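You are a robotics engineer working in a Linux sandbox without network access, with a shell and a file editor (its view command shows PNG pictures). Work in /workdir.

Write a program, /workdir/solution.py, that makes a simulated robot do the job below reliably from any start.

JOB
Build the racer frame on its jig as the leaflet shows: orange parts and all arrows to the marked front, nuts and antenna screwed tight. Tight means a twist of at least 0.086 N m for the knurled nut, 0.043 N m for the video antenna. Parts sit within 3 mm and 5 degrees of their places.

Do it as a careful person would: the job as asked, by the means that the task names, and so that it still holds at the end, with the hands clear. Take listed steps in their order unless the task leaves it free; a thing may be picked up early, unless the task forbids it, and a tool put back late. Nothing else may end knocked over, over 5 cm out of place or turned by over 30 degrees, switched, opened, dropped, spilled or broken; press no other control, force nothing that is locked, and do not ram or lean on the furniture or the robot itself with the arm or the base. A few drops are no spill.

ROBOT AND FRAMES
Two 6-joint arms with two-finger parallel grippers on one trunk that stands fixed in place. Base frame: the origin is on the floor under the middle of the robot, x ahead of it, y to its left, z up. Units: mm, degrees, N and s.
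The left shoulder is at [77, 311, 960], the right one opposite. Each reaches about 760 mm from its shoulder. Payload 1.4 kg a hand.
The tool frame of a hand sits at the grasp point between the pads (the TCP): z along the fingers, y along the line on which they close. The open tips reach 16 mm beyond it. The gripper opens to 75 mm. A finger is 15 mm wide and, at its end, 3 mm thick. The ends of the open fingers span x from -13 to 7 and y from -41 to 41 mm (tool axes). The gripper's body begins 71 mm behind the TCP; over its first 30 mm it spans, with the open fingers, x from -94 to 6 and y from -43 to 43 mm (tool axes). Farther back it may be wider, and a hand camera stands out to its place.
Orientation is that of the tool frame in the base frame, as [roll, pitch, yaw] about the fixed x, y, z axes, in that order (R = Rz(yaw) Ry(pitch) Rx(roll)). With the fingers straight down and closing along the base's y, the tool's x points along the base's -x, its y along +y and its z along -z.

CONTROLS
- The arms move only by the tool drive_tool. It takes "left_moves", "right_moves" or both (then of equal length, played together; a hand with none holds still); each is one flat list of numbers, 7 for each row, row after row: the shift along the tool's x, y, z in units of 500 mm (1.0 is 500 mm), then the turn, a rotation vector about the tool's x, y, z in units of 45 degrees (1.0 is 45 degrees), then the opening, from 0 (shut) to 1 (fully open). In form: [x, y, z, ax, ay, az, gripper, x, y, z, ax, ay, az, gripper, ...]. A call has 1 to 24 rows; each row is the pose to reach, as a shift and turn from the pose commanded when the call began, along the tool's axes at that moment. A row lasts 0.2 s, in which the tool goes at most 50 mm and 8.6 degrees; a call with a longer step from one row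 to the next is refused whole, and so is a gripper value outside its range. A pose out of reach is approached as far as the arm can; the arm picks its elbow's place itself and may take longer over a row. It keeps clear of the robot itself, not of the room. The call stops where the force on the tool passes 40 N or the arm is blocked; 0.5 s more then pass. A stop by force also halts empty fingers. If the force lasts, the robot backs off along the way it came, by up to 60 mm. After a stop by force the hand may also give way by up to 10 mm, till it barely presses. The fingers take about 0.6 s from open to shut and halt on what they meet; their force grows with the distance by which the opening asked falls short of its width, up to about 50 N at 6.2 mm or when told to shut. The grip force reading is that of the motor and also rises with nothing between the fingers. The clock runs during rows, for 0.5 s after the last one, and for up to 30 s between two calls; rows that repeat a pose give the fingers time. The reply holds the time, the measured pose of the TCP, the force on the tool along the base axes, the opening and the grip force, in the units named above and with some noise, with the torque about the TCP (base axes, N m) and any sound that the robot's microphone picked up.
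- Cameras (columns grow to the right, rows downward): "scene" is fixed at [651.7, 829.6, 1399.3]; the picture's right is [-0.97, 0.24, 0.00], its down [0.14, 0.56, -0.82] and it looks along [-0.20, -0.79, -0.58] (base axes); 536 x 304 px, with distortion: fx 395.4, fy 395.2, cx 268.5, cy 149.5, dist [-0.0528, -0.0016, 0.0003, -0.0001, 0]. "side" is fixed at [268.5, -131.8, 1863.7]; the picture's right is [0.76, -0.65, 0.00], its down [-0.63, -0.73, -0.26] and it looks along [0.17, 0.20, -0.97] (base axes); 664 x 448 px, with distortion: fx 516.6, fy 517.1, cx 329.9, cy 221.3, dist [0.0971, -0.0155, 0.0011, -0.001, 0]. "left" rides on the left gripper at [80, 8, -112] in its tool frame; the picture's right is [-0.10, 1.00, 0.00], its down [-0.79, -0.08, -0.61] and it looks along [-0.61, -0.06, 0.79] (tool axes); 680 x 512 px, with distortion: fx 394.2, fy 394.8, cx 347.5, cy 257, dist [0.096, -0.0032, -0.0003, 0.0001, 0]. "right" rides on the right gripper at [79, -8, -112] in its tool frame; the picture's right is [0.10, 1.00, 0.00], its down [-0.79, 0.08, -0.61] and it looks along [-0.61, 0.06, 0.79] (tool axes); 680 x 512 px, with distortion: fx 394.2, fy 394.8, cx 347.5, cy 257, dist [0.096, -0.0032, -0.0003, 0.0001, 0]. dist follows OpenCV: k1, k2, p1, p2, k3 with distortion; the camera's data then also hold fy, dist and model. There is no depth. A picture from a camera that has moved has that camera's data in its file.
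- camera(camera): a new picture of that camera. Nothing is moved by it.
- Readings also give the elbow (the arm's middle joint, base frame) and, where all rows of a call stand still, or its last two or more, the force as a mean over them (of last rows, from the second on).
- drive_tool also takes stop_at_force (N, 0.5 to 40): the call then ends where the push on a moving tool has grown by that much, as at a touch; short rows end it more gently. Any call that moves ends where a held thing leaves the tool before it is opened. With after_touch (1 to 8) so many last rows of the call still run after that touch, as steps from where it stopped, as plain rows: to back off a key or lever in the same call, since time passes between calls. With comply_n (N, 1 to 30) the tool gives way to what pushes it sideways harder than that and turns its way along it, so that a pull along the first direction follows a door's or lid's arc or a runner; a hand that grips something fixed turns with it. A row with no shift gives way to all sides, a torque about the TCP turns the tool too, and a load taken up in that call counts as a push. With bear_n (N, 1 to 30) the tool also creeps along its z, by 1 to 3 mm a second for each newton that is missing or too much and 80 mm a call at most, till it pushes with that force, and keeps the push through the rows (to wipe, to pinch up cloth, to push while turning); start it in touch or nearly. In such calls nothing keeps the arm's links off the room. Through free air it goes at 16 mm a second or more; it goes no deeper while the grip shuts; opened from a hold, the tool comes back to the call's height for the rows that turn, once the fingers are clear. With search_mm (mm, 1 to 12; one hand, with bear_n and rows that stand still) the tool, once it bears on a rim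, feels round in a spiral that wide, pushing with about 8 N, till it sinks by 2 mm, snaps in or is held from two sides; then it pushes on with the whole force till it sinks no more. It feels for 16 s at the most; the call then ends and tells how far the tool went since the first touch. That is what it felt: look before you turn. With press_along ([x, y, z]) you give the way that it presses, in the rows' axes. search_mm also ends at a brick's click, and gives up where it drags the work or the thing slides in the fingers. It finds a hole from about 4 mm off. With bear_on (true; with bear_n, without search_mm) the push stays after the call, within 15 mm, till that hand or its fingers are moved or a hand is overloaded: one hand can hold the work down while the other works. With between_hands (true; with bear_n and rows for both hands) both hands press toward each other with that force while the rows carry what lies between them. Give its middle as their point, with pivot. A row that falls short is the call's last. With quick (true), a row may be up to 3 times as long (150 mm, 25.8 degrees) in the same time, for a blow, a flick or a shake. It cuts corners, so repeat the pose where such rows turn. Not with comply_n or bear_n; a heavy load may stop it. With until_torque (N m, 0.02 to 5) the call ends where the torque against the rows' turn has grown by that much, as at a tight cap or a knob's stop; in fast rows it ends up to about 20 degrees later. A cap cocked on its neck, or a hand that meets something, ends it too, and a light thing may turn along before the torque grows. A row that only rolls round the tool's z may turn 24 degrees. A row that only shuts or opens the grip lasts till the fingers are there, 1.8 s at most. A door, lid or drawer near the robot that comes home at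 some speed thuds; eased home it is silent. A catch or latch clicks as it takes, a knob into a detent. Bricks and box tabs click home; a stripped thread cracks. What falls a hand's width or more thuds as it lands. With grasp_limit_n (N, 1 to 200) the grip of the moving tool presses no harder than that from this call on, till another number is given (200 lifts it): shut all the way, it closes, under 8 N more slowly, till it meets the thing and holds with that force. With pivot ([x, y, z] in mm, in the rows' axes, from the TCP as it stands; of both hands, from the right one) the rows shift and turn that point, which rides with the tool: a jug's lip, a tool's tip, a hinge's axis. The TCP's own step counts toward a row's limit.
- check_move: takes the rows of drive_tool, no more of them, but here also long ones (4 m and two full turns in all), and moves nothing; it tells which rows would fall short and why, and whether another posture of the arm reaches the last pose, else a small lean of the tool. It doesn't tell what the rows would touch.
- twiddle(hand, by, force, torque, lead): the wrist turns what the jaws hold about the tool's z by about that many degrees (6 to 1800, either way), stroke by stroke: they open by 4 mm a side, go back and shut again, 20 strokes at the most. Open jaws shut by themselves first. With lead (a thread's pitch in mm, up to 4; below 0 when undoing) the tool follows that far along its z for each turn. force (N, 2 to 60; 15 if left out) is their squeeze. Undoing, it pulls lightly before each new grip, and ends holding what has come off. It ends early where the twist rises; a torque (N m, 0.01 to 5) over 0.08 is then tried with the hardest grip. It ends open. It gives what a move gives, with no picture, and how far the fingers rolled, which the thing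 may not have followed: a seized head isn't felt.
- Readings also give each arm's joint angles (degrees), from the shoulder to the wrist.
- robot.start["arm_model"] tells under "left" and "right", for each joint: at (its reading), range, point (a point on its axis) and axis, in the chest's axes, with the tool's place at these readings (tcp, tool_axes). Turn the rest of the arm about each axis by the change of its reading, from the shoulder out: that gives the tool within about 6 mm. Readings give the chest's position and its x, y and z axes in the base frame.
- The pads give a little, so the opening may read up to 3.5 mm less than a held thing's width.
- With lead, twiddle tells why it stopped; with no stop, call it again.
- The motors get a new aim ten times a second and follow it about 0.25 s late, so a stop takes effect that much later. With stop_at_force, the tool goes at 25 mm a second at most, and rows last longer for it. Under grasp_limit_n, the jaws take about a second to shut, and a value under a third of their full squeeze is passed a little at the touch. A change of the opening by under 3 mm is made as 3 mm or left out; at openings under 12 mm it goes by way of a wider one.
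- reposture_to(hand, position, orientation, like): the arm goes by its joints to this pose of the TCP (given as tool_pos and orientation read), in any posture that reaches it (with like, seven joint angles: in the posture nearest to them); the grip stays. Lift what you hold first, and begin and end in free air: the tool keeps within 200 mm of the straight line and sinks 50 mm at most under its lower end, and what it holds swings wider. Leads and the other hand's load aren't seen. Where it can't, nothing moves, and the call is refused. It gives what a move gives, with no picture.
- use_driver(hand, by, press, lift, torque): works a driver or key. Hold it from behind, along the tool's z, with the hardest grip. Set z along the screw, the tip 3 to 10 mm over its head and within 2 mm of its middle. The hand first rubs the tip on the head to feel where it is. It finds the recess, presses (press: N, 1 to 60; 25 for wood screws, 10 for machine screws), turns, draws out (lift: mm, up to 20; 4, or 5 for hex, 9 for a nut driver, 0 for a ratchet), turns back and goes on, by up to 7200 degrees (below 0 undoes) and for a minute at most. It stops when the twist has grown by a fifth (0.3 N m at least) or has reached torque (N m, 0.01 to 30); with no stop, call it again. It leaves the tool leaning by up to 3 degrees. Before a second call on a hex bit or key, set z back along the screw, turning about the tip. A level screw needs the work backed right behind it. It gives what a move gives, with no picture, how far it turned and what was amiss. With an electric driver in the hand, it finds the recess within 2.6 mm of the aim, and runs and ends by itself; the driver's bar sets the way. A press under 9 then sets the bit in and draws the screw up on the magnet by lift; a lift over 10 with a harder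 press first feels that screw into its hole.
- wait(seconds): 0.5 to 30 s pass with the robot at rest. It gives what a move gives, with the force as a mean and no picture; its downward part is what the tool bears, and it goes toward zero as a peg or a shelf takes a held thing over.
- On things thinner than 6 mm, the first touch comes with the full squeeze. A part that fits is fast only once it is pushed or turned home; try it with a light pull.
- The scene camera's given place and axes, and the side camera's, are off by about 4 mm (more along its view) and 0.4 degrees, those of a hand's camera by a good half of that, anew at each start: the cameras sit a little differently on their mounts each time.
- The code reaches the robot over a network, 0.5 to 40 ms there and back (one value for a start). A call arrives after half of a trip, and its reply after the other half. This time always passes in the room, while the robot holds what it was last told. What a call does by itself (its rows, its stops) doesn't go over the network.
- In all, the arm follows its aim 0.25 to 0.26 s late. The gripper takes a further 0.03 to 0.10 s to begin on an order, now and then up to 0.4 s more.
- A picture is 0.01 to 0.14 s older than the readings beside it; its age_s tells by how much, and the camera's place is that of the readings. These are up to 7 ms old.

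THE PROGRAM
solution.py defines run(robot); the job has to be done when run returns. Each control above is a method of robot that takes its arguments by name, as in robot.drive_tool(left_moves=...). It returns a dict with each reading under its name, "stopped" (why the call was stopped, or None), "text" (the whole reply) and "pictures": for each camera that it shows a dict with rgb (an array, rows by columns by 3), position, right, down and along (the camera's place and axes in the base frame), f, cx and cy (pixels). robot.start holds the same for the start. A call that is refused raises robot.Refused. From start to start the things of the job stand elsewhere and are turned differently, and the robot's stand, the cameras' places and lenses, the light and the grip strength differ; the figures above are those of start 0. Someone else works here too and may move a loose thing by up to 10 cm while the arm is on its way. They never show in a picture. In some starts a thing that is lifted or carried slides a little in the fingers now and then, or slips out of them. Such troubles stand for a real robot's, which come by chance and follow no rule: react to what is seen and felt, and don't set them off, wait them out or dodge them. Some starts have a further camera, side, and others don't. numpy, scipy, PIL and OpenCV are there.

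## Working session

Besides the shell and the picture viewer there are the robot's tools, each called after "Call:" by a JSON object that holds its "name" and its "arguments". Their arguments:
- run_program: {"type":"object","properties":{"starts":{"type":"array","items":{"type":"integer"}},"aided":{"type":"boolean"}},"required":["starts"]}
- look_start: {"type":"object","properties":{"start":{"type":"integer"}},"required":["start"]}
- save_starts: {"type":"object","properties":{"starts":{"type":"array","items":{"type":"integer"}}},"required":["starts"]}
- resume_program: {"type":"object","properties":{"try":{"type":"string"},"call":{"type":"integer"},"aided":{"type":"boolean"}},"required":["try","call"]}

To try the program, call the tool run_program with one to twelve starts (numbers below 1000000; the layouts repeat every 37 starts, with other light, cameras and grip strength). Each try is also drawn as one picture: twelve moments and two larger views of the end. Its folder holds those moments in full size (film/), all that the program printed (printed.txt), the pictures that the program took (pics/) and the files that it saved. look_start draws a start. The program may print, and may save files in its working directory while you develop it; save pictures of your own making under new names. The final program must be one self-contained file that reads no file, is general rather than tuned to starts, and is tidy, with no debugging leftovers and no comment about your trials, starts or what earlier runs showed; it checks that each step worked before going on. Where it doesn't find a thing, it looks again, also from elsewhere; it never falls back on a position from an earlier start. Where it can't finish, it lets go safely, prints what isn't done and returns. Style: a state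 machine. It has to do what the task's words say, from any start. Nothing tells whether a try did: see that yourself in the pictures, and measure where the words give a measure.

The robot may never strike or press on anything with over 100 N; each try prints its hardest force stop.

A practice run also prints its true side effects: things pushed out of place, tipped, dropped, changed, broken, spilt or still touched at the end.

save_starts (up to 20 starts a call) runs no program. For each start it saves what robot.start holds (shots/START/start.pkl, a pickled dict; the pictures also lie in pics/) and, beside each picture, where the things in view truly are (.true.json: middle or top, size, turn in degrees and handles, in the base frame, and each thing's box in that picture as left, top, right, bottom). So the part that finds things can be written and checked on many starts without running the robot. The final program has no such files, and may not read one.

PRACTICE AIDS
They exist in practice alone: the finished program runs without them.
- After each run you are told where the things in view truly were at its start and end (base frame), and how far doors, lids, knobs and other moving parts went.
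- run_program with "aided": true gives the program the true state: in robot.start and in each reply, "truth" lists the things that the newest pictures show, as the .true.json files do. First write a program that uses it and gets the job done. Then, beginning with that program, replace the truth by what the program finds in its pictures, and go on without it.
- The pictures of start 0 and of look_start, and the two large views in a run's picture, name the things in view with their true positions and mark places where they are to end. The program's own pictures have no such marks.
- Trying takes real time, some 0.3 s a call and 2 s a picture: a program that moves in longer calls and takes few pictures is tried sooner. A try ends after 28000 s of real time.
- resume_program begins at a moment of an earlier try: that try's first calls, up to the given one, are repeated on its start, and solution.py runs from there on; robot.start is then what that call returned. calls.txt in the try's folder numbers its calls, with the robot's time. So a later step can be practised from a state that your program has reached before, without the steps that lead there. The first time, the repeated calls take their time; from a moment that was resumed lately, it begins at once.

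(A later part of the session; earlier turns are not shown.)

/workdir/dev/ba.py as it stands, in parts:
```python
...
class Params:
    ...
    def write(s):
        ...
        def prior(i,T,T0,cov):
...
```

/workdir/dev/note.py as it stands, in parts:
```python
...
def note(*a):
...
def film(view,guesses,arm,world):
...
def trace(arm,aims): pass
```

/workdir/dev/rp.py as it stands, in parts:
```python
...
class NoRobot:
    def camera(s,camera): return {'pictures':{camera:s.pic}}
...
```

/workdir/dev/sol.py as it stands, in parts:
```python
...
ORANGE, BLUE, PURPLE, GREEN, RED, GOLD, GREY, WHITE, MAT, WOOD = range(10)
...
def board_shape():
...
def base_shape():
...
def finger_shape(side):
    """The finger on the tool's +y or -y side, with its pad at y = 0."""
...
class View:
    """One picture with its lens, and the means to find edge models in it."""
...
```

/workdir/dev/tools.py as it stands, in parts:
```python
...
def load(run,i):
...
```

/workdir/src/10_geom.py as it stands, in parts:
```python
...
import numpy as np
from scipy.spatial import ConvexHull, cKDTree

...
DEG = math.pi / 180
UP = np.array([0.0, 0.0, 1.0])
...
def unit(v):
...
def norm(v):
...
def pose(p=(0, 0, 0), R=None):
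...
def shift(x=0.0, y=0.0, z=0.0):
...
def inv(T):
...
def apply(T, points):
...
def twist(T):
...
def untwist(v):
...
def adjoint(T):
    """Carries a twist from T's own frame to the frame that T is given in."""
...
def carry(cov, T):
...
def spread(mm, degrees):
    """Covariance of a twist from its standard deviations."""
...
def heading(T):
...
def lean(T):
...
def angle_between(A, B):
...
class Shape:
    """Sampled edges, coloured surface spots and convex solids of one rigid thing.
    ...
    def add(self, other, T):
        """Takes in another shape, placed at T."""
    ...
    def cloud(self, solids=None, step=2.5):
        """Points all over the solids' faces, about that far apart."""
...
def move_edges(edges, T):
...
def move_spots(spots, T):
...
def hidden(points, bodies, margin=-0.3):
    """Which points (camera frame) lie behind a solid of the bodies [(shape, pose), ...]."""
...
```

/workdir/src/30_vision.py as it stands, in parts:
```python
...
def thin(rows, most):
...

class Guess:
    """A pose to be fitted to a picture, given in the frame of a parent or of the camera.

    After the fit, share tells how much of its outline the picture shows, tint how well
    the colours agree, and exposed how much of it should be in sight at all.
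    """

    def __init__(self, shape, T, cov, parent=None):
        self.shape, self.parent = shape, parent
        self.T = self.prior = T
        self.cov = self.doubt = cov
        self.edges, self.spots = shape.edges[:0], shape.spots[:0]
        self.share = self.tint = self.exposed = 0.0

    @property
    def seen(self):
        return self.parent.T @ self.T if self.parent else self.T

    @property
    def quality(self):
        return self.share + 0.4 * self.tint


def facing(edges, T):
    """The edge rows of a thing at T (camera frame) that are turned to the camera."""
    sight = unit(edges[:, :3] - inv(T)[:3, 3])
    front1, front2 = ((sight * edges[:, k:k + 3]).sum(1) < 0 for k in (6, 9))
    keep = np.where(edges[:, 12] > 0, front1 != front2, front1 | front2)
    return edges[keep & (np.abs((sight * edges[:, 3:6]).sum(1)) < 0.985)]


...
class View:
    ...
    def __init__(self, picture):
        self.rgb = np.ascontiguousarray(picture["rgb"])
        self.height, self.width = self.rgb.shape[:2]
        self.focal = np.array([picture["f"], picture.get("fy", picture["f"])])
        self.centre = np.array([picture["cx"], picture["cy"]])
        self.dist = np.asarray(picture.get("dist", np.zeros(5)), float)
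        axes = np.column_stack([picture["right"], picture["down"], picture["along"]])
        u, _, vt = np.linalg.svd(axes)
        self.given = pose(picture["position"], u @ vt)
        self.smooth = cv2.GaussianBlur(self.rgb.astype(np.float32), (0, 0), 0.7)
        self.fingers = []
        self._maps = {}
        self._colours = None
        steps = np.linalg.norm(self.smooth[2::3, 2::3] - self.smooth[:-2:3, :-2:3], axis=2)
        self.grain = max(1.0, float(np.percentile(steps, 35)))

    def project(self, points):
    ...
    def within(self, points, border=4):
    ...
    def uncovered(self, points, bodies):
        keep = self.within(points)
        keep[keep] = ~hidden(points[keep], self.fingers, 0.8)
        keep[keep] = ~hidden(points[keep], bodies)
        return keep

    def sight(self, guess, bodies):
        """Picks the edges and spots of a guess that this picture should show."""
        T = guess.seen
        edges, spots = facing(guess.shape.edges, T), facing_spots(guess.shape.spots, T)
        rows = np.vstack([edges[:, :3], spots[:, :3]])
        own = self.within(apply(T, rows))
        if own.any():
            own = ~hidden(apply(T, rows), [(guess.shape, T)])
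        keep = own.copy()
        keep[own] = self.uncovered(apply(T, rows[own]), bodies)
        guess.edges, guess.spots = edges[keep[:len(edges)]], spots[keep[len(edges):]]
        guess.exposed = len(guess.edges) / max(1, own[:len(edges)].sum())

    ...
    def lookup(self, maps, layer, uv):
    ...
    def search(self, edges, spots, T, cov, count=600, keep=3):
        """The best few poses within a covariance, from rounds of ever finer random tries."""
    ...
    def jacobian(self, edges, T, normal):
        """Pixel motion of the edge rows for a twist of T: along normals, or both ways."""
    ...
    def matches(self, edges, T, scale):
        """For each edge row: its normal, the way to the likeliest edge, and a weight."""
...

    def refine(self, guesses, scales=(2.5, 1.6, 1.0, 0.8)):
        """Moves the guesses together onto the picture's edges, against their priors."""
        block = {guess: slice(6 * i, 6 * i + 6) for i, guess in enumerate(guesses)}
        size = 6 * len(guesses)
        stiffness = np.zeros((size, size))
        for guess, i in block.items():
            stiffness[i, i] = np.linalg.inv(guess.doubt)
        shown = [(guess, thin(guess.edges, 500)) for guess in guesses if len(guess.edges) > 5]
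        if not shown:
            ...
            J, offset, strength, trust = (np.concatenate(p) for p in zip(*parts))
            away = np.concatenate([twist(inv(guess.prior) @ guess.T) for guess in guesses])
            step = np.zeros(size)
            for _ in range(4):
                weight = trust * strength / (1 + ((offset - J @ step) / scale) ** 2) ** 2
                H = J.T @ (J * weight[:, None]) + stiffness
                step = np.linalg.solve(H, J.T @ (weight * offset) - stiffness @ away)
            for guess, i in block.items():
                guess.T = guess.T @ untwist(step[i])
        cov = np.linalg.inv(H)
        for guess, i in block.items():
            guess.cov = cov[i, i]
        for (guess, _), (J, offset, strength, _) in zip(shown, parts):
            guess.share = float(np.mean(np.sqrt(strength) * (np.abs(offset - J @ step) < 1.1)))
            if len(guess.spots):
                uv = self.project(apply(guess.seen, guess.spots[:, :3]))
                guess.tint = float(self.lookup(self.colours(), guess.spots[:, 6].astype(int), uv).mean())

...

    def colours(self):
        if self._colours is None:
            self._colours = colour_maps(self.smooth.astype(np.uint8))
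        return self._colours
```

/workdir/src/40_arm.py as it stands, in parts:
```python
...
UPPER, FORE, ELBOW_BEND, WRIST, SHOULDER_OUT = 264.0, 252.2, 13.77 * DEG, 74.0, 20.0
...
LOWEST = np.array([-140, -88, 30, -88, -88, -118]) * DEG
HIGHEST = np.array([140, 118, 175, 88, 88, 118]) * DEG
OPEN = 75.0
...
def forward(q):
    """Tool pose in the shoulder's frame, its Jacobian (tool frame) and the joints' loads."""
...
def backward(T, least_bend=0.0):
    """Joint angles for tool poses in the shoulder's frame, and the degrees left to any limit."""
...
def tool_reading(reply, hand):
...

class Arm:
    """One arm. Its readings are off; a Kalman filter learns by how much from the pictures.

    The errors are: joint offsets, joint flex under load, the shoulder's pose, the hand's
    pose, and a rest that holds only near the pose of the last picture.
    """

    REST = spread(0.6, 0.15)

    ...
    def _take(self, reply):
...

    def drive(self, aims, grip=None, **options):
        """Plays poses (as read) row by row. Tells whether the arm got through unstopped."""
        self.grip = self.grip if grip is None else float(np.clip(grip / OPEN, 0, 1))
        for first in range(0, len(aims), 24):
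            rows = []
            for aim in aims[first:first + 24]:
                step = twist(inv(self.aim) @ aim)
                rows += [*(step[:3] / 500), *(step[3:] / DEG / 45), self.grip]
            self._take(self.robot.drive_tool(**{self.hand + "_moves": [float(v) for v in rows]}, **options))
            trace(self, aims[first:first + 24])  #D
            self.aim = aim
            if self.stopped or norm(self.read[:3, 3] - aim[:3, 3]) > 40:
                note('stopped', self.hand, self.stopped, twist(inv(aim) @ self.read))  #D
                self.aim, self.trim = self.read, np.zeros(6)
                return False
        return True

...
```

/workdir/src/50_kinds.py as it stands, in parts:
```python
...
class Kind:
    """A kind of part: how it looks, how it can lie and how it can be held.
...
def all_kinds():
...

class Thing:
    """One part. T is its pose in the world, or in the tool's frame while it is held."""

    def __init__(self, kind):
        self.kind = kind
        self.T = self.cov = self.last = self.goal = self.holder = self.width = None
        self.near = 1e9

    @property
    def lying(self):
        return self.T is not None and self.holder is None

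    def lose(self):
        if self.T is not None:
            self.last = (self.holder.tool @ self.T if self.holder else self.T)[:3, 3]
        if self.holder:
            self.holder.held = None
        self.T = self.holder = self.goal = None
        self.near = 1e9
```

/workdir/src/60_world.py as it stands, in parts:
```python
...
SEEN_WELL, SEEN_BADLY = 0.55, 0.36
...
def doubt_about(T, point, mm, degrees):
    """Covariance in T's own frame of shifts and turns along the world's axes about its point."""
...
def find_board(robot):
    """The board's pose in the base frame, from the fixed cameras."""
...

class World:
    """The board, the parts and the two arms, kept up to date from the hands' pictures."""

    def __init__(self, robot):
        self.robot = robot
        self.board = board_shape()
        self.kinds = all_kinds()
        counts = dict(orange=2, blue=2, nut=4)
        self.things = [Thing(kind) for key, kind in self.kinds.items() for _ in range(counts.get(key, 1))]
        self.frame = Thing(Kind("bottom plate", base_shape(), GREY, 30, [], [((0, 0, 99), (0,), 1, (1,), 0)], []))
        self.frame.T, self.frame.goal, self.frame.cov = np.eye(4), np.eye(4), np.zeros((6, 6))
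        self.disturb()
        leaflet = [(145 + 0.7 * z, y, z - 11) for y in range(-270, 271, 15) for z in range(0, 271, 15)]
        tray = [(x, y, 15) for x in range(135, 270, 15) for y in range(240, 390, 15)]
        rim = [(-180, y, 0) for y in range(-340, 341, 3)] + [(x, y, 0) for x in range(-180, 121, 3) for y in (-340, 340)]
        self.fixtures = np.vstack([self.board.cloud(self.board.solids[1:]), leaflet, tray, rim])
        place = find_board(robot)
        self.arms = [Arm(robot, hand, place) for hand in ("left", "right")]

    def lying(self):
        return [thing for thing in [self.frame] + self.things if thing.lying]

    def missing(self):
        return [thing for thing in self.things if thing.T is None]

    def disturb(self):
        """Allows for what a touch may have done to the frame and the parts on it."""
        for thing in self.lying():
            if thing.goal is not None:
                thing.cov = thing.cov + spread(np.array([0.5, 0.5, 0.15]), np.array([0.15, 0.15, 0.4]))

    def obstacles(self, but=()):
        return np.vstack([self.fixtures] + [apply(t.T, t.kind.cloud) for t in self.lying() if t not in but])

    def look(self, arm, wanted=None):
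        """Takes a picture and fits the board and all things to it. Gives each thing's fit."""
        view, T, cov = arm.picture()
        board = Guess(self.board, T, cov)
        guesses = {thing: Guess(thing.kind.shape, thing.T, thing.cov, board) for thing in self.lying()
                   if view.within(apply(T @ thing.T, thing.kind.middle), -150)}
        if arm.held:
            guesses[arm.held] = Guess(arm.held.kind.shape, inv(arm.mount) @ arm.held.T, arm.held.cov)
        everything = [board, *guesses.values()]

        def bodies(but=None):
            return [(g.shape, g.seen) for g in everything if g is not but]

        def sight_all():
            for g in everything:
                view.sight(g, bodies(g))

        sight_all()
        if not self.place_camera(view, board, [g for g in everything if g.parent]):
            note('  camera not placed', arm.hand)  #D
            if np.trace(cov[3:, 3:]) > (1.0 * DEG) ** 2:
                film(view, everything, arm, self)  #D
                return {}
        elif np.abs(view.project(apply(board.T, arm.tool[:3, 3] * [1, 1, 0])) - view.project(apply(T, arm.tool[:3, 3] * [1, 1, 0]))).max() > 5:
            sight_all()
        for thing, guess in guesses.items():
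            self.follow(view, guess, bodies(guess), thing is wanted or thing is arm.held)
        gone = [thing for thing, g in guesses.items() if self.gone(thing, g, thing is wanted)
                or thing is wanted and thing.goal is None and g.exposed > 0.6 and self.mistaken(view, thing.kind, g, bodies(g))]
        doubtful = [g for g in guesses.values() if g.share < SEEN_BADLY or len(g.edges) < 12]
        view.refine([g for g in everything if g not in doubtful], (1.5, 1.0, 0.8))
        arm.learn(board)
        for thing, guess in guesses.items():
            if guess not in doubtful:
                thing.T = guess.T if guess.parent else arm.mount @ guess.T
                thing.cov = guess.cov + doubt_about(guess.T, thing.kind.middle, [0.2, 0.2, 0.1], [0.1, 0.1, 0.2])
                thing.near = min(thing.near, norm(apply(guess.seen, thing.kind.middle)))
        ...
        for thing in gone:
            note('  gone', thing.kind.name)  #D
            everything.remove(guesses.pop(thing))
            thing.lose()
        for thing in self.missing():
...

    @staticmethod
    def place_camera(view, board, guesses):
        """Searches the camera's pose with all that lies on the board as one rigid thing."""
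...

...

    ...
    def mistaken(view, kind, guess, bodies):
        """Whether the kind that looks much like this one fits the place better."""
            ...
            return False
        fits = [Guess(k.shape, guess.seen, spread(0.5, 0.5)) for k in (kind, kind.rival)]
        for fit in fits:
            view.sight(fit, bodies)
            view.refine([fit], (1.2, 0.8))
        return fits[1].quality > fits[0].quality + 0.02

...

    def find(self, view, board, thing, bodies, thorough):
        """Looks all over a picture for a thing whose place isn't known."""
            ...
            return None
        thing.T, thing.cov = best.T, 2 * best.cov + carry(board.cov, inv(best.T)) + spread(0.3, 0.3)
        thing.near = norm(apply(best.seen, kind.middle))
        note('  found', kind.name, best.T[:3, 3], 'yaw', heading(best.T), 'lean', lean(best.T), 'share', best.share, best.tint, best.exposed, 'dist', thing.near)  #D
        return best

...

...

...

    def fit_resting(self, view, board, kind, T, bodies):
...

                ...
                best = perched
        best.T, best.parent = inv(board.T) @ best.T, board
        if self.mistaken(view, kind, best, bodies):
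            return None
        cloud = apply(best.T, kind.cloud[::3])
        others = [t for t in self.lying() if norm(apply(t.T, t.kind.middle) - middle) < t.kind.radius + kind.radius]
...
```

View /workdir/view/m.png

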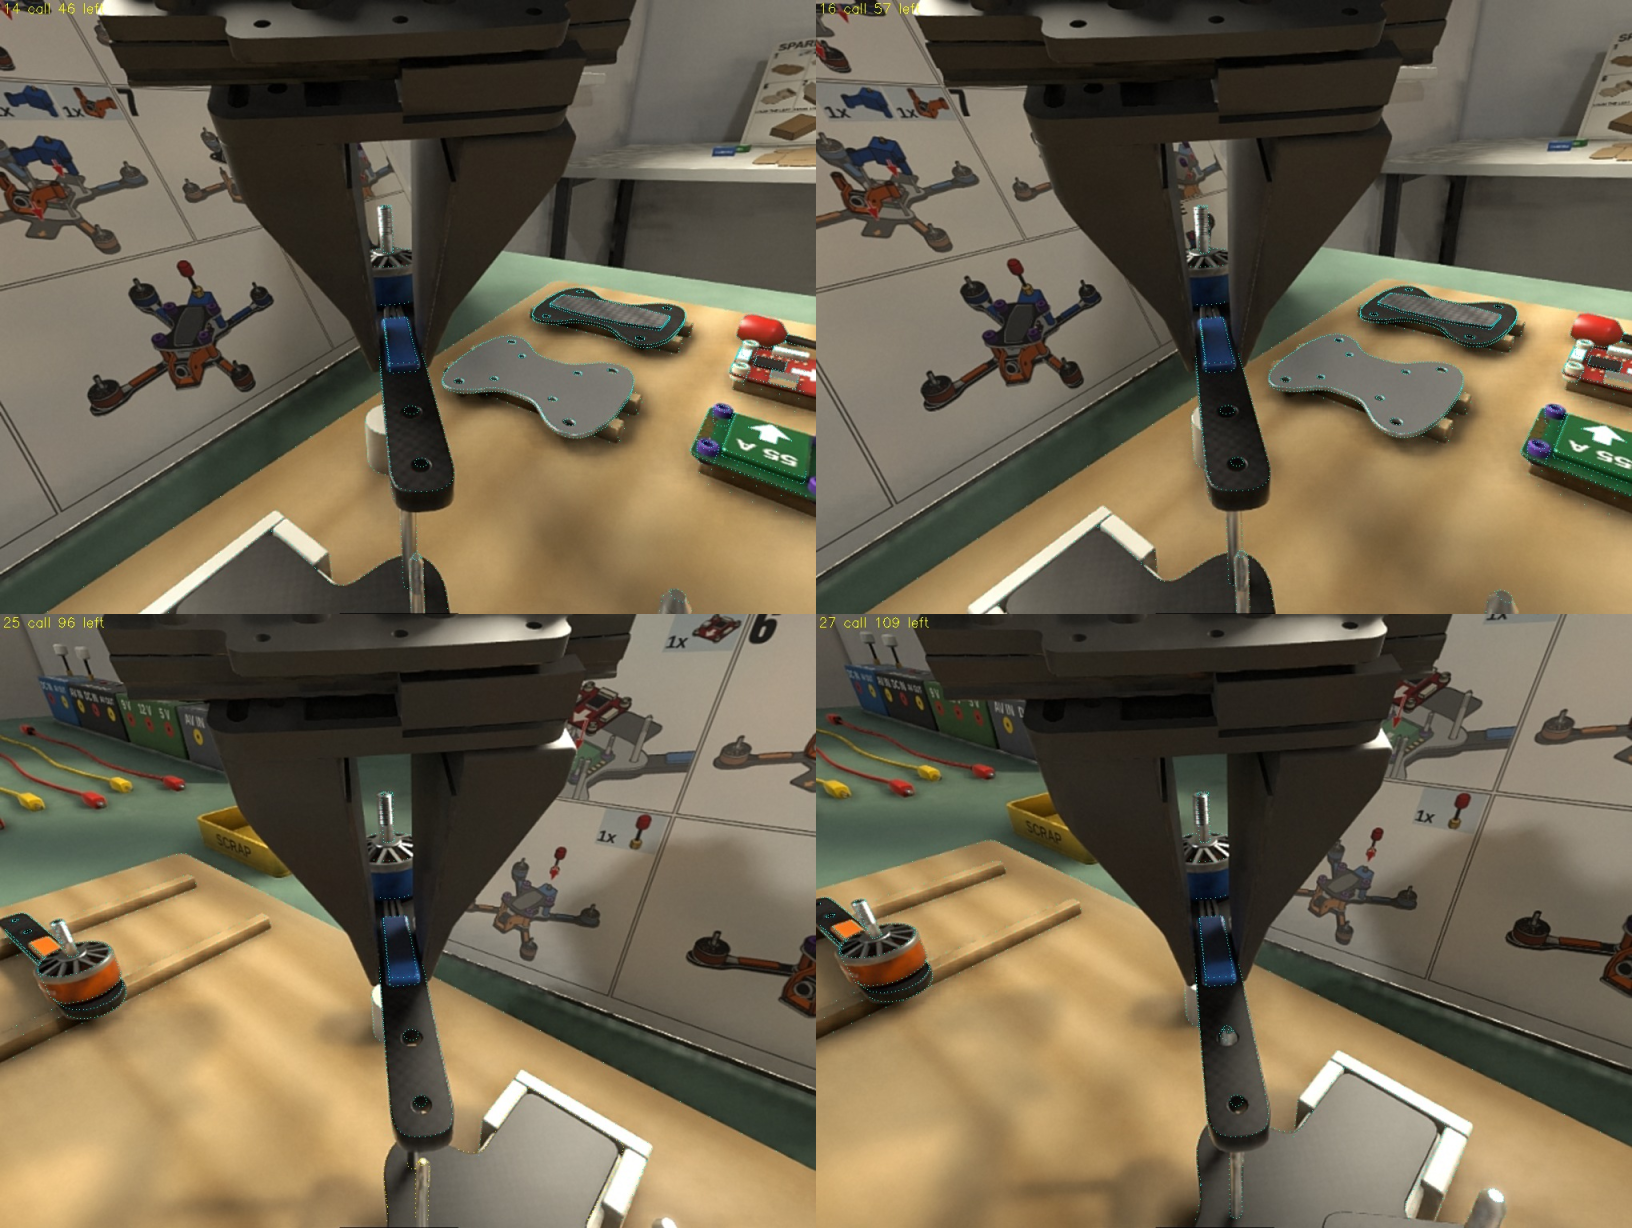

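```bash
cd /workdir; cat runs/013_start1/log.txt | awk '{print $1, $(NF-9), $(NF-8),$(NF-7),$(NF-6),$(NF-5),$(NF-4),$(NF-3),$(NF-2),$(NF-1),$NF}' | sed 's/.*dp/dp/' | paste - - - - | cut -c1-230; sed -n 1,12p runs/012_start16/calls.txt | cut -c1-200; python3 - <<'E'
import pickle,glob
v=pickle.load(open(glob.glob('/workdir/runs/007_start16/v00*.pkl')[0],'rb'))
print(v.keys()); print({k:(v['read'][k] if k!='pictures' else 0) for k in v['read']} if 'read' in v else 0)
E
cat dev/t28.py; grep -n "camera" dev/lib0.py
```

```text
dp [-1.00 0.00 -1.80] perr [-0.50 0.20 0.90]	dp [ 0.00 0.00 0.00] perr [-0.50 0.20 0.90]	dp [ 0.00 0.60 -5.60] perr [-0.50 0.80 2.30]	dp [-0.10 0.00 -0.10] perr [-0.60 0.80 2.20]
dp [ 1.20 -1.30 7.00] perr [ 0.60 -0.50 2.20]	dp [ 0.00 0.20 0.30] perr [ 0.60 -0.30 2.50]	dp [-0.80 0.30 -7.70] perr [-0.20 -0.00 1.80]	dp [ 0.00 0.00 0.10] perr [-0.20 0.00 1.90]
dp [-0.10 -0.20 6.10] perr [-0.30 -0.20 1.00]	dp [ 0.00 0.00 0.00] perr [-0.30 -0.20 1.00]	dp [-0.30 0.20 -5.10] perr [ 0.36 0.01 2.70]	dp [ 0.00 0.00 0.10] perr [ 0.36 0.01 2.80]
dp [ 0.90 0.30 3.60] perr [ 0.30 0.30 -0.40]	dp [ 0.00 0.00 0.00] perr [ 0.30 0.30 -0.40]	dp [-1.00 -0.20 -8.90] perr [-0.70 0.10 -2.30]	dp [-0.10 0.00 -0.20] perr [-0.80 0.10 -2.50]
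dp [ 0.80 0.20 8.40] perr [ 0.00 0.30 -1.10]	dp [ 0.00 0.00 -0.20] perr [ 0.00 0.30 -1.30]	dp [ 0.30 -0.20 -5.80] perr [ 0.30 0.10 -0.10]	dp [-0.10 0.00 0.00] perr [ 0.20 0.10 -0.10]
dp [ 0.00 -0.10 6.00] perr [ 0.20 0.00 -1.10]	dp [ 0.00 0.00 0.00] perr [ 0.20 0.00 -1.10]	dp [-0.30 -1.20 -3.70] perr [ 0.86 -1.19 2.00]	dp [ 0.30 1.00 -0.40] perr [ 1.16 -0.19 1.60]
dp [ 0.20 0.50 3.50] perr [ 0.40 0.30 -1.70]	dp [-0.30 -0.10 -0.80] perr [ 0.10 0.20 -2.50]	dp [-0.20 -0.10 -5.60] perr [-0.10 0.10 -1.10]	dp [ 0.20 0.10 0.10] perr [ 0.10 0.20 -1.00]
dp [-0.40 0.00 6.60] perr [-0.30 0.20 -1.40]	dp [ 0.00 0.00 0.00] perr [-0.30 0.20 -1.40]	dp [-0.20 -0.10 -6.60] perr [-0.50 0.10 -1.00]	dp [ 0.00 0.00 0.00] perr [-0.50 0.10 -1.00]
dp [ 2.00 -0.30 9.50] perr [ 1.50 -0.20 1.50]	dp [ 0.00 -0.10 0.00] perr [ 1.50 -0.30 1.50]	dp [-1.10 -0.50 -5.90] perr [ 1.36 -0.79 2.40]	dp [-0.10 0.10 -0.40] perr [ 1.26 -0.69 2.00]
dp [-0.30 1.20 1.60] perr [ 0.00 0.50 -3.20]	dp [ 0.00 0.00 0.00] perr [ 0.00 0.50 -3.20]	dp [ 1.00 0.60 -3.50] perr [ 1.00 1.10 0.30]	dp [-0.30 -0.30 -0.60] perr [ 0.70 0.80 -0.30]
dp [ 0.50 -0.60 8.00] perr [ 1.20 0.20 0.70]	dp [ 0.00 0.00 0.00] perr [ 1.20 0.20 0.70]	dp [-1.20 0.10 -9.30] perr [-0.00 0.30 -1.60]	dp [-0.10 0.00 -0.20] perr [-0.10 0.30 -1.80]
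dp [-0.50 -0.20 6.50] perr [-0.60 0.10 -2.30]	dp [ 0.00 0.00 0.00] perr [-0.60 0.10 -2.30]	dp [ 0.00 -0.50 -2.20] perr [ 0.36 -0.39 2.30]	dp [ 0.00 0.10 0.40] perr [ 0.36 -0.29 2.70]
1 6.4 s drive_tool
2 8.8 s drive_tool
3 8.8 s camera
4 14.8 s drive_tool
5 14.8 s camera
6 18.0 s drive_tool
7 18.1 s camera
8 23.1 s drive_tool
9 28.6 s drive_tool
10 29.3 s drive_tool
11 29.3 s camera
12 33.6 s drive_tool
dict_keys(['pic', 'cam', 'tag', 'truth', 'read'])
{'stopped': None, 't': 18.8, 'left_tool_pos': [260.6, 470.7, 979.3], 'left_orientation': [179.7, 0.1, -179.9], 'left_force': [0.9, 0.5, -0.4], 'left_mean force': [-0.21, -0.3, -0.39], 'left_torque': [0.04, -0.02, 0.02], 'left_gripper_width': 75.0, 'left_gripper_force': 0.1, 'left_joint angles': [-34.8, 5.5, 0.0, 99.0, 75.3, 90.2, -34.7], 'left_elbow': [96.9, 325.8, 1223.1], 'right_tool_pos': [477.0, -22.6, 842.2], 'right_orientation': [179.6, 26.1, 179.7], 'right_force': [-1.1, -0.8, 0.0], 'right_mean force': [-1.4, -0.96, 0.01], 'right_torque': [-0.01, 0.0, -0.01], 'right_gripper_width': 75.0, 'right_gripper_force': 0.0, 'right_joint angles': [35.8, 43.9, 0.0, 76.1, 38.2, 104.6, 33.1], 'right_elbow': [224.9, -180.9, 1149.9], "right joints allow a turn about the tool's z of": [80.0, -150.0], 'chest position': [-0.0, 0.0, 960.0], 'chest axes': [[1.0, 0.0, 0.0], [0.0, 1.0, 0.0], [0.0, 0.0, 1.0]]}
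import pickle,numpy as np
np.set_printoptions(precision=2,suppress=True,linewidth=220,sign=' ',floatmode='fixed')
D=180/np.pi
log=pickle.load(open('/workdir/runs/009_start0/log.pkl','rb'))
k=0
for i,(tag,qs,q,t,st,F) in enumerate(log):
    if tag=='creep':
        if log[i-1][0]!='creep': q0=log[i-1][2];a0=qs[-1];print('---',q0*D)
        print('aim',(qs[-1]-q0)*D,'q',(q-q0)*D)
        k+=1
        if k>=46: break
30:        r=s.r.camera(camera=cam or s.h)
```

```bash
cd /workdir; cp -r src /tmp/src_v1; mkdir -p old; cp -r src old/src_v1; python3 - <<'E'
import re
p='src/30_vision.py'; s=open(p).read()
a=s.index('class Guess:'); b=s.index('def facing(')
s=s[:a]+'''class Guess:
    """A pose in the camera's frame, to be fitted to the picture within a doubt (covariance).

    After the fit, share tells how much of its outline the picture shows, tint how well
    the colours agree, and exposed how much of it should be in sight at all.
    """

    def __init__(self, shape, T, doubt):
        self.shape = shape
        self.T = self.prior = T
        self.cov = self.doubt = doubt
        self.edges, self.spots = shape.edges[:0], shape.spots[:0]
        self.share = self.tint = self.exposed = 0.0
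        self.evidence = None

    @property
    def quality(self):
        return self.share + 0.4 * self.tint


'''+s[b:]
s=s.replace("        self.fingers = []\n","        self.fingers, self.balls = [], np.zeros((0, 4))\n")
s=s.replace('''        keep = self.within(points)
        keep[keep] = ~hidden(points[keep], self.fingers, 0.8)''','''        keep = self.within(points) & ~behind_balls(points, self.balls)
        keep[keep] = ~hidden(points[keep], self.fingers, 0.8)''')
s=s.replace("        T = guess.seen\n","        T = guess.T\n")
a=s.index('    def refine('); b=s.index('    def colours(')
s=s[:a]+'''    def refine(self, guess, scales):
        """Moves a guess onto the picture's edges, against its prior."""
        edges = thin(guess.edges, 500)
        if len(edges) < 6:
            return
        stiffness, trust = np.linalg.inv(guess.doubt), 4 / max(2.0, len(edges) / 80)
        for scale in scales:
            normal, offset, weight = self.matches(edges, guess.T, scale)
            strength = weight * (1 + (offset / scale) ** 2) ** 2
            J = self.jacobian(edges, guess.T, normal)
            away, step = twist(inv(guess.prior) @ guess.T), np.zeros(6)
            for _ in range(4):
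                weight = trust * strength / (1 + ((offset - J @ step) / scale) ** 2) ** 2
                information = J.T @ (J * weight[:, None])
                step = np.linalg.solve(information + stiffness, J.T @ (weight * offset) - stiffness @ away)
            guess.T = guess.T @ untwist(step)
        guess.cov = np.linalg.inv(information + stiffness)
        guess.evidence = information, J.T @ (weight * (offset - J @ step))
        guess.share = float(np.mean(np.sqrt(strength) * (np.abs(offset - J @ step) < 1.1)))
        if len(guess.spots):
            uv = self.project(apply(guess.T, guess.spots[:, :3]))
            guess.tint = float(self.lookup(self.colours(), guess.spots[:, 6].astype(int), uv).mean())

    def testimony(self, guess):
        """What a fit tells of its pose (information, pull), allowing for its edges' common bias."""
        points = apply(guess.T, guess.edges[:, :3])
        middle = points.mean(0)
        ray, distance = unit(middle), norm(middle)
        across = unit(np.cross([0, 1, 0], ray))
        axes = np.column_stack([across, np.cross(ray, across), ray])
        size = 1 + np.linalg.det(np.cov((points @ axes[:, :2]).T) + np.eye(2)) ** 0.25
        bias = 0.05 + 0.2 * distance / self.focal[0]
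        common = spread(bias * np.array([1, 1, distance / size]), bias / size / DEG * np.array([1.5, 1.5, 0.7]))
        information, pull = (0.5 * part for part in guess.evidence)
        damping = np.linalg.inv(np.eye(6) + information @ carry(common, inv(guess.T) @ pose(middle, axes)))
        return damping @ information, damping @ pull

    def locate(self, guess, bodies, count=500, keep=2, cov=None):
        """Searches and fits a guess, within its own doubt or another covariance."""
        cov = guess.doubt if cov is None else cov
        if len(guess.edges) < 12:
            return guess
        tries = []
        for T in self.search(guess.edges, guess.spots, guess.T, cov, count, keep):
            trial = Guess(guess.shape, guess.T, cov)
            trial.T, trial.edges, trial.spots, trial.exposed = T, guess.edges, guess.spots, guess.exposed
            if bodies is not None:
                self.sight(trial, bodies)
            self.refine(trial, (2.0, 1.2, 0.8))
            away = twist(inv(trial.prior) @ trial.T)
            tries.append((trial.quality - 0.002 * away @ np.linalg.solve(cov, away), trial))
        return max(tries, key=lambda t: t[0])[1]

'''+s[b:]
open(p,'w').write(s)

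p='src/10_geom.py'; s=open(p).read()
s+='''

def behind_balls(points, balls):
    """Which points (camera frame) lie behind one of the balls (rows of middle and radius)."""
    distance = np.linalg.norm(points, axis=-1, keepdims=True)
    along = points / distance @ balls[:, :3].T
    return (((balls[:, :3] ** 2).sum(1) - along ** 2 < balls[:, 3] ** 2) & (along > 0) & (along < distance)).any(-1)
'''
open(p,'w').write(s)
E
sed -n 1,200p dev/hook.py | grep -n "cov\|seen" 
```

```text
(no output)
```

```bash
cd /workdir; python3 - <<'E'
p='src/40_arm.py'; s=open(p).read()
a=s.index('class Arm:'); b=s.index('    def drive(')
s=s[:a]+'''class Estimate:
    """Something whose errors have their block in the one covariance that all estimates share."""

    SIZE = 6

    def join(self, shared, first):
        self.shared, self.at = shared, slice(first, first + self.SIZE)

    @property
    def cov(self):
        return self.shared[self.at, self.at].copy()

    def loosen(self, cov):
        self.shared[self.at, self.at] += cov

    def forget(self, kept):
        """Keeps only a share of what is known about each error."""
        self.shared[self.at] *= np.reshape(kept, (-1, 1))
        self.shared[:, self.at] *= kept


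class Arm(Estimate):
    """One arm. Its readings are off; the pictures teach by how much.

    The errors are: joint offsets, joint flex under load, the shoulder's pose, the hand's
    pose, and a rest that holds only near the pose of the last picture.
    """

    SIZE = 30
    REST = spread(0.6, 0.15)

    def __init__(self, robot, hand, board):
        start = robot.start
        self.robot, self.hand = robot, hand
        points = start["arm_model"][hand]["point"]
        chest = pose(start["chest position"], np.array(start["chest axes"]).T)
        self.shoulder = chest @ shift(points[0][0], points[0][1], points[1][2])
        self.stand = inv(board) @ self.shoulder
        self.rig = self.mount = inv(tool_reading(start, hand)) @ View(start["pictures"][hand]).given
        self.mount_cov = spread(2.8, 0.25)
        self.fingers = [finger_shape(1), finger_shape(-1)]
        self.errors = np.zeros(self.SIZE)
        self.take(start)
        self.aim = self.pictured = self.read
        self.trim = np.zeros(6)
        self.grip = min(1.0, self.opening / OPEN)
        self.held = self.other = None

    def join(self, shared, first):
        super().join(shared, first)
        self.loosen(block_diag(np.eye(6) * (2.2 * DEG) ** 2, np.eye(6) * (0.5 * DEG) ** 2,
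                               carry(spread(8, 0.6), inv(self.stand)), spread(0.4, 0.25), self.REST))

    def correct(self, step):
        self.errors = self.errors + step

    def age(self):
        """Lets the rest fade by the way gone since the last picture."""
        way = norm(self.read[:3, 3] - self.pictured[:3, 3]) + 3 * angle_between(self.read, self.pictured)
        fade = np.r_[np.ones(24), np.full(6, math.exp(-(way + min(4 * way, 6) + 1) / 200))]
        self.errors, self.pictured = self.errors * fade, self.read
        self.forget(fade)
        self.loosen(block_diag(np.zeros((24, 24)), (1 - fade[-1] ** 2) * self.REST))

    def take(self, reply):
        self.read = inv(self.shoulder) @ tool_reading(reply, self.hand)
        self.opening = reply[self.hand + "_gripper_width"]
        self.force = np.array(reply[self.hand + "_force"])
        self.torque = np.array(reply[self.hand + "_torque"])

    def call(self, control, **arguments):
        reply = getattr(self.robot, control)(**arguments)
        if self.hand + "_tool_pos" in reply:
            for arm in (self, self.other):
                arm.take(reply)
        return reply

    def _ends(self):
        e = self.errors
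        return self.stand @ untwist(e[12:18]), untwist(e[18:24] + e[24:])

    def model(self, read):
        """The true pose for a reading, and how it changes with the errors."""
        q = backward(read)[0]
        load = forward(q + self.errors[:6])[2]
        T, J, _ = forward(q + self.errors[:6] + self.errors[6:12] * load)
        stand, hand = self._ends()
        return stand @ T @ hand, np.hstack([J, J * load, adjoint(inv(T)), np.eye(6), np.eye(6)])

    def true(self, read):
        return self.model(read)[0]

    @property
    def tool(self):
        return self.true(self.read)

    def joints(self, tools):
        """Joint readings for true poses (flex left out), and the degrees left to any limit."""
        stand, hand = self._ends()
        q, room = backward(inv(stand) @ tools @ inv(hand))
        q = q - self.errors[:6] - self.errors[6:12] * [0, 6, 4, 0.5, 0, 0]
        return q, np.where(room < -12, room, np.minimum(q - LOWEST, HIGHEST - q).min(-1) / DEG)

    def reading(self, tool):
        stand, hand = self._ends()
        q = backward(inv(stand) @ tool @ inv(hand))[0]
        read = forward(q - self.errors[:6] - self.errors[6:12] * forward(q)[2])[0]
        return forward(backward(read, LOWEST[2] - ELBOW_BEND - DEG)[0])[0]

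    def balls(self, tools, opening):
        """For each true pose, the balls (middle, radius) that hold the arm; the last four hold the fingers."""
        stand, hand = self._ends()
        q = backward(inv(stand) @ tools @ inv(hand))[0][:, :, None]
        out = np.hstack([np.cos(q[:, 0]), np.sin(q[:, 0]), 0 * q[:, 0]])
        fore = q[:, 1] + q[:, 2] - ELBOW_BEND
        upper, lower = (mm * (np.sin(a) * out + np.cos(a) * UP) for mm, a in ((UPPER, q[:, 1]), (FORE, fore)))
        links = [SHOULDER_OUT * out + u * upper + v * lower
                 for u, v in ((0.5, 0), (0.75, 0), (1, 0), (1, 0.25), (1, 0.5), (1, 0.75), (1, 1))]
        half = opening / 2
        pairs = [(-68, 14 + half / 2, -84, 38), (-16, 14 + half / 2, -84, 38), (-28, half + 9, -45, 30), (-9, half + 3, -6, 21)]
        own = np.array([(-44, 0, -175, 48), (-44, 0, -130, 48), (30, 0, -122, 28), (76, 0, -120, 30)]
                       + [(x, side * y, z, r) for x, y, z, r in pairs for side in (1, -1)])
        middles = np.concatenate([apply(stand, np.stack(links, 1)),
                                  own[:, :3] @ tools[:, :3, :3].transpose(0, 2, 1) + tools[:, None, :3, 3]], 1)
        return np.dstack([middles, middles[..., 0] * 0 + np.r_[[50] * len(links), own[:, 3]]])

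    def spacing(self, tools, opening, others=None):
        """For each true pose, the gap to the other arm as it stands, or in some poses."""
        other = self.other
        theirs = other.balls(other.tool[None] if others is None else others, other.opening + 6).reshape(-1, 4)
        ours = self.balls(np.array(tools), opening)[:, :, None]
        return (np.linalg.norm(ours[..., :3] - theirs[:, :3], axis=-1) - ours[..., 3] - theirs[:, 3]).min((1, 2))

    def finger_bodies(self, tool):
        return [(shape, tool @ shift(y=side * self.opening / 2)) for shape, side in zip(self.fingers, (1, -1))]

    def picture(self):
        view = View(self.call("camera", camera=self.hand)["pictures"][self.hand])
        note('  given', twist(inv(self.shoulder @ self.read @ self.rig) @ view.given) * [1, 1, 1, 57, 57, 57]) if 0 else 0  #D
        if self.mount_cov is not None:
            self.calibrate(view)
        return view

    def calibrate(self, view):
        """Finds where the camera sits on the hand, from the fingers' edges."""
        jaws = Shape()
        for shape, T in self.finger_bodies(np.eye(4)):
            jaws.add(shape, T)
        guess = Guess(jaws, inv(self.rig), carry(self.mount_cov, self.rig))
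        view.sight(guess, [])
        fit = view.locate(guess, [], 2500, 3)
        note('mount', self.hand, fit.share, twist(inv(self.rig) @ inv(fit.T)))  #D
        if fit.share > 0.55:
            self.mount = inv(fit.T)
            self.mount_cov = None if fit.share > 0.75 else self.mount_cov

'''+s[b:]
s=s.replace('''            self._take(self.robot.drive_tool(**{self.hand + "_moves": [float(v) for v in rows]}, **options))
''','''            stopped = self.call("drive_tool", **{self.hand + "_moves": [float(v) for v in rows]}, **options)["stopped"]
''').replace("if self.stopped or","if stopped or").replace("self.hand, self.stopped,","self.hand, stopped,")
open(p,'w').write(s)

p='src/10_geom.py'; s=open(p).read()
s=s.replace("from scipy.spatial import","from scipy.linalg import block_diag\nfrom scipy.spatial import")
open(p,'w').write(s)

p='src/50_kinds.py'; s=open(p).read()
a=s.index('class Thing:')
s=s[:a]+'''class Thing(Estimate):
    """One part. T is its pose in the world, or in the tool's frame while it is held."""

    def __init__(self, kind):
        self.kind = kind
        self.T = self.last = self.goal = self.holder = self.width = None
        self.near = 1e9

    @property
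    def lying(self):
        return self.T is not None and self.holder is None

    @property
    def place(self):
        return self.holder.tool @ self.T if self.holder else self.T

    def set(self, T, cov):
        self.T = T
        self.forget(0.0)
        self.loosen(cov)

    def correct(self, step):
        if self.T is not None:
            self.T = self.T @ untwist(step)

    def lose(self):
        if self.T is not None:
            self.last = apply(self.place, self.kind.middle)
        if self.holder:
            self.holder.held = None
        self.T = self.holder = self.goal = None
        self.near = 1e9
'''
open(p,'w').write(s)

p='src/60_world.py'; s=open(p).read()
a=s.index('class World:'); b=s.index('    @staticmethod\n    def mistaken')
s=s[:a]+'''class World:
    """The board, the parts and the two arms: one Kalman filter, fed by the hands' pictures."""

    def __init__(self, robot):
        self.robot = robot
        self.board = board_shape()
        self.kinds = all_kinds()
        counts = dict(orange=2, blue=2, nut=4)
        self.things = [Thing(kind) for key, kind in self.kinds.items() for _ in range(counts.get(key, 1))]
        self.frame = Thing(Kind("bottom plate", base_shape(), GREY, 30, [], [((0, 0, 99), (0,), 1, (1,), 0)], []))
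        leaflet = [(145 + 0.7 * z, y, z - 11) for y in range(-270, 271, 15) for z in range(0, 271, 15)]
        tray = [(x, y, 15) for x in range(135, 270, 15) for y in range(240, 390, 15)]
        rim = [(-180, y, 0) for y in range(-340, 341, 3)] + [(x, y, 0) for x in range(-180, 121, 3) for y in (-340, 340)]
        self.fixtures = np.vstack([self.board.cloud(self.board.solids[1:]), leaflet, tray, rim])
        place = find_board(robot)
        self.arms = left, right = [Arm(robot, hand, place) for hand in ("left", "right")]
        left.other, right.other = right, left
        self.estimates = [left, right, self.frame] + self.things
        ends = np.cumsum([estimate.SIZE for estimate in self.estimates])
        self.cov = np.zeros((ends[-1], ends[-1]))
        for estimate, end in zip(self.estimates, ends):
            estimate.join(self.cov, end - estimate.SIZE)
        self.frame.T, self.frame.goal = np.eye(4), np.eye(4)
        self.disturb()

    def lying(self):
        return [thing for thing in [self.frame] + self.things if thing.lying]

    def missing(self):
        return [thing for thing in self.things if thing.T is None]

    def mounted(self):
        return [thing for thing in self.lying() if thing.goal is not None]

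    def disturb(self, tilt=0.15):
        """Allows for what a touch may have done to the frame and the parts on it."""
        H = np.zeros((len(self.cov), 6))
        for thing in self.mounted():
            H[thing.at] = adjoint(inv(thing.T) @ shift(z=19))
            thing.loosen(doubt_about(thing.T, thing.kind.middle, [0.2, 0.2, 0.1], [0.2, 0.2, 0.4]) * (thing is not self.frame))
        self.cov += H @ spread(np.array([0.4, 0.4, 0.1 + 0.25 * tilt]), np.array([tilt, 0.4 * tilt, 0.3])) @ H.T

    def obstacles(self, but=()):
        return np.vstack([self.fixtures] + [apply(t.T, t.kind.cloud) for t in self.lying() if t not in but])

    def placed(self, thing):
        """The pose of a thing (None: of the board) in the world, and how all the errors move it."""
        H = np.zeros((6, len(self.cov)))
        if thing is None:
            return np.eye(4), H
        H[:, thing.at] = np.eye(6)
        if not thing.holder:
            return thing.T, H
        tool, J = thing.holder.model(thing.holder.read)
        H[:, thing.holder.at] = adjoint(inv(thing.T)) @ J
        return tool @ thing.T, H

    def expected(self, arm, thing):
        """The same in the frame of an arm's camera."""
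        T, H = self.placed(thing)
        tool, J = arm.model(arm.read)
        H[:, arm.at] -= adjoint(inv(T) @ tool) @ J
        return inv(tool @ arm.mount) @ T, H

    def look(self, *arms, wanted=None):
        """Takes a picture with each of some arms and learns from them. Gives each thing's best fit."""
        views = [arm.picture() for arm in arms]
        for arm in self.arms:
            arm.age()
        for thing in self.things:
            if thing.T is not None:
                thing.loosen(doubt_about(thing.T, thing.kind.middle, [0.1, 0.1, 0.1], [0.1, 0.1, 0.1]) * (4 if thing.holder else 1))
        fits = {}
        for arm, view in zip(arms, views):
            for thing, guess in self.study(arm, view, wanted).items():
                if len(guess.edges) > 11 and guess.share > getattr(fits.get(thing), "share", 0):
                    fits[thing] = guess
        return fits

    def study(self, arm, view, wanted):
        """Fits the board and all things to one picture."""
        T, H = self.expected(arm, None)
        board = Guess(self.board, T, H @ self.cov @ H.T)
        other = arm.other
        view.fingers = arm.finger_bodies(inv(arm.mount)) + other.finger_bodies(T @ other.tool)
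        balls = other.balls(other.tool[None], other.opening)[0, :-4]
        view.balls = np.column_stack([apply(T, balls[:, :3]), balls[:, 3]])
        places = {thing: self.placed(thing) for thing in [self.frame] + self.things if thing.T is not None}
        guesses = {thing: Guess(thing.kind.shape, T @ P, thing.cov if thing is arm.held else H @ self.cov @ H.T)
                   for thing, (P, H) in places.items() if view.within(apply(T @ P, thing.kind.middle), -150)}
        free = {thing: guess for thing, guess in guesses.items() if thing is not arm.held}

        def bodies(but=None):
            return [(g.shape, g.T) for g in (board, *guesses.values()) if g is not but]

        def sight_all():
            for g in (board, *guesses.values()):
                view.sight(g, bodies(g))

        sight_all()
        if not self.place_camera(view, board, [g for thing, g in free.items() if thing.lying]):
            note('  camera not placed', arm.hand)  #D
            if np.trace(board.doubt[3:, 3:]) > (1.0 * DEG) ** 2:
                film(view, [board, *guesses.values()], arm, self)  #D
                return {}
        for thing, guess in free.items():
            guess.T = guess.prior = board.T @ places[thing][0]
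        view.fingers[2:] = other.finger_bodies(board.T @ other.tool)
        if np.abs(np.subtract(*(view.project(apply(B, arm.tool[:3, 3] * [1, 1, 0])) for B in (board.T, T)))).max() > 5:
            sight_all()
        board.prior, board.doubt = board.T, board.cov
        view.refine(board, (1.2, 0.8))
        for thing, guess in guesses.items():
            slack = carry(board.doubt, inv(places[thing][0])) * (thing in free)
            guesses[thing] = fit = self.follow(view, thing, guess, slack, bodies(guess),
                                               thing is wanted or thing is self.frame or bool(thing.holder))
            if thing is self.frame and fit.share > SEEN_WELL:
                for rider in set(self.mounted()[1:]) & set(guesses):
                    guesses[rider].T = fit.T @ inv(guess.T) @ guesses[rider].T
        gone = [thing for thing, g in guesses.items() if self.gone(thing, g, thing is wanted)
                or thing is wanted and thing.goal is None and not thing.holder and g.exposed > 0.6
                and self.mistaken(view, thing.kind, g, bodies(g))]
        shown = {thing: g for thing, g in {None: board, **guesses}.items()
                 if g.evidence and g.share > SEEN_BADLY and len(g.edges) > 11 and thing not in gone}
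        self.learn(arm, view, shown)
        board.T, H = self.expected(arm, None)
        board.cov = H @ self.cov @ H.T
        note('look', arm.hand, 'board', board.share, len(board.edges), 'moved', twist(inv(T @ arm.tool) @ board.T @ arm.tool) * [1, 1, 1, 57, 57, 57], ' '.join(f'{t.kind.name[:5]}:{g.share:.2f}/{g.tint:.1f}/{len(g.edges)}' for t, g in guesses.items() if len(g.edges) > 11))  #D
        for thing in gone:
            note('  gone', thing.kind.name)  #D
            del guesses[thing]
            thing.lose()
        for thing in self.missing():
            guess = self.find(view, board, thing, bodies(), thing is wanted)
            if guess:
                guesses[thing] = guess
        film(view, [board, *guesses.values()], arm, self)  #D
        return guesses

    def learn(self, arm, view, fits):
        """The filter's update with the fits in one picture."""
        if not fits:
            return
        informations, pulls = zip(*(view.testimony(guess) for guess in fits.values()))
        information, total = block_diag(*informations), np.zeros(len(self.cov))
        for _ in range(3):
            poses, H = zip(*(self.expected(arm, thing) for thing in fits))
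            H = np.vstack(H)
            away = np.concatenate([twist(inv(T) @ guess.T) for T, guess in zip(poses, fits.values())])
            gain = self.cov @ H.T @ np.linalg.inv(np.eye(len(H)) + information @ H @ self.cov @ H.T)
            step = gain @ (np.concatenate(pulls) + information @ (away + H @ total)) - total
            total = total + step
            for estimate in self.estimates:
                estimate.correct(step[estimate.at])
        cov = self.cov - gain @ information @ H @ self.cov
        self.cov[:] = (cov + cov.T) / 2
        for thing, guess in fits.items():
            if thing:
                thing.near = min(thing.near, norm(apply(guess.T, thing.kind.middle)))

    @staticmethod
    def place_camera(view, board, guesses):
        """Searches the camera's pose with all that lies on the board as one rigid thing."""
        scene = Guess(board.shape, board.T, board.doubt)
        scene.edges = np.vstack([board.edges] + [move_edges(g.edges[::2], inv(board.T) @ g.T) for g in guesses])
        scene.spots = np.vstack([board.spots] + [move_spots(g.spots[::3], inv(board.T) @ g.T) for g in guesses])
        if len(scene.edges) < 30:
            return False
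        turns = math.sqrt(np.trace(board.doubt[3:, 3:])) / DEG
        fit = None
        for widen in (1, 0.2, 2.5):
            other = view.locate(scene, None, int(np.clip(4000 * turns ** 1.5, 500, 16000)), 3, 1.6 * widen * board.doubt)
            fit = other if fit is None or other.share > fit.share else fit
            if fit.share > 0.62:
                break
        if fit.share < (0.5 if turns > 1 else 0.3):
            return False
        board.T, board.cov = fit.T, 3 * fit.cov
        return True

    @staticmethod
    def follow(view, thing, guess, slack, bodies, matters):
        """Brings a guess onto its thing, searching wider if it matters and isn't there."""
        cov = guess.doubt + slack + carry(spread(0.2, 0.2), pose(thing.kind.middle))
        fit = view.locate(guess, None, 300 if matters else 120, 2 if matters else 1, 2 * cov)
        if fit.share < (0.6 if matters else SEEN_BADLY) and len(guess.edges) > 25:
            wide = carry(spread(3, 6), pose(guess.edges[:, :3].mean(0)))
            other = view.locate(guess, bodies, 3000, 3, cov + wide)
            if other.share > max(fit.share + 0.1, SEEN_WELL - 0.05) and len(other.edges) > 0.6 * len(fit.edges):
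                note('  jumped', thing.kind.name, fit.share, other.share, twist(inv(guess.T) @ other.T) * [1, 1, 1, 57, 57, 57])  #D
                thing.loosen(wide)
                return other
        return fit

'''+s[b:]
s=s.replace("Guess(k.shape, guess.seen, spread","Guess(k.shape, guess.T, spread").replace("view.refine([fit], (1.2, 0.8))","view.refine(fit, (1.2, 0.8))")
s=s.replace('''        thing.T, thing.cov = best.T, 2 * best.cov + carry(board.cov, inv(best.T)) + spread(0.3, 0.3)
        thing.near = norm(apply(best.seen, kind.middle))
        note('  found', kind.name, best.T[:3, 3], 'yaw', heading(best.T), 'lean', lean(best.T),''','''        T = inv(board.T) @ best.T
        thing.set(T, 3 * best.cov + carry(board.cov, inv(T)) + carry(spread(0.3, 0.3), pose(kind.middle)))
        thing.near = norm(apply(best.T, kind.middle))
        note('  found', kind.name, T[:3, 3], 'yaw', heading(T), 'lean', lean(T),''')
s=s.replace("        best.T, best.parent = inv(board.T) @ best.T, board\n","").replace("cloud = apply(best.T, kind.cloud[::3])","cloud = apply(inv(board.T) @ best.T, kind.cloud[::3])")
open(p,'w').write(s)
E
sed -i 's/g.seen/g.T/' dev/note.py; grep -n "seen\b\|\.parent" src/*.py | grep -v '"""' 
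```

```text
src/60_world.py:298:            seen = apply(board.T, point[None])
src/60_world.py:299:            if (not on_board(point, 110) or point[0] > 150 or norm(seen) > 520 or taken.query(point[:2])[0] < 5
src/60_world.py:300:                    or not view.uncovered(seen, [body for body in bodies if body[0] is not self.board][-1:])[0]):
src/60_world.py:302:            reach = view.focal[0] / norm(seen) * max(3, 0.5 * kind.patch)
```

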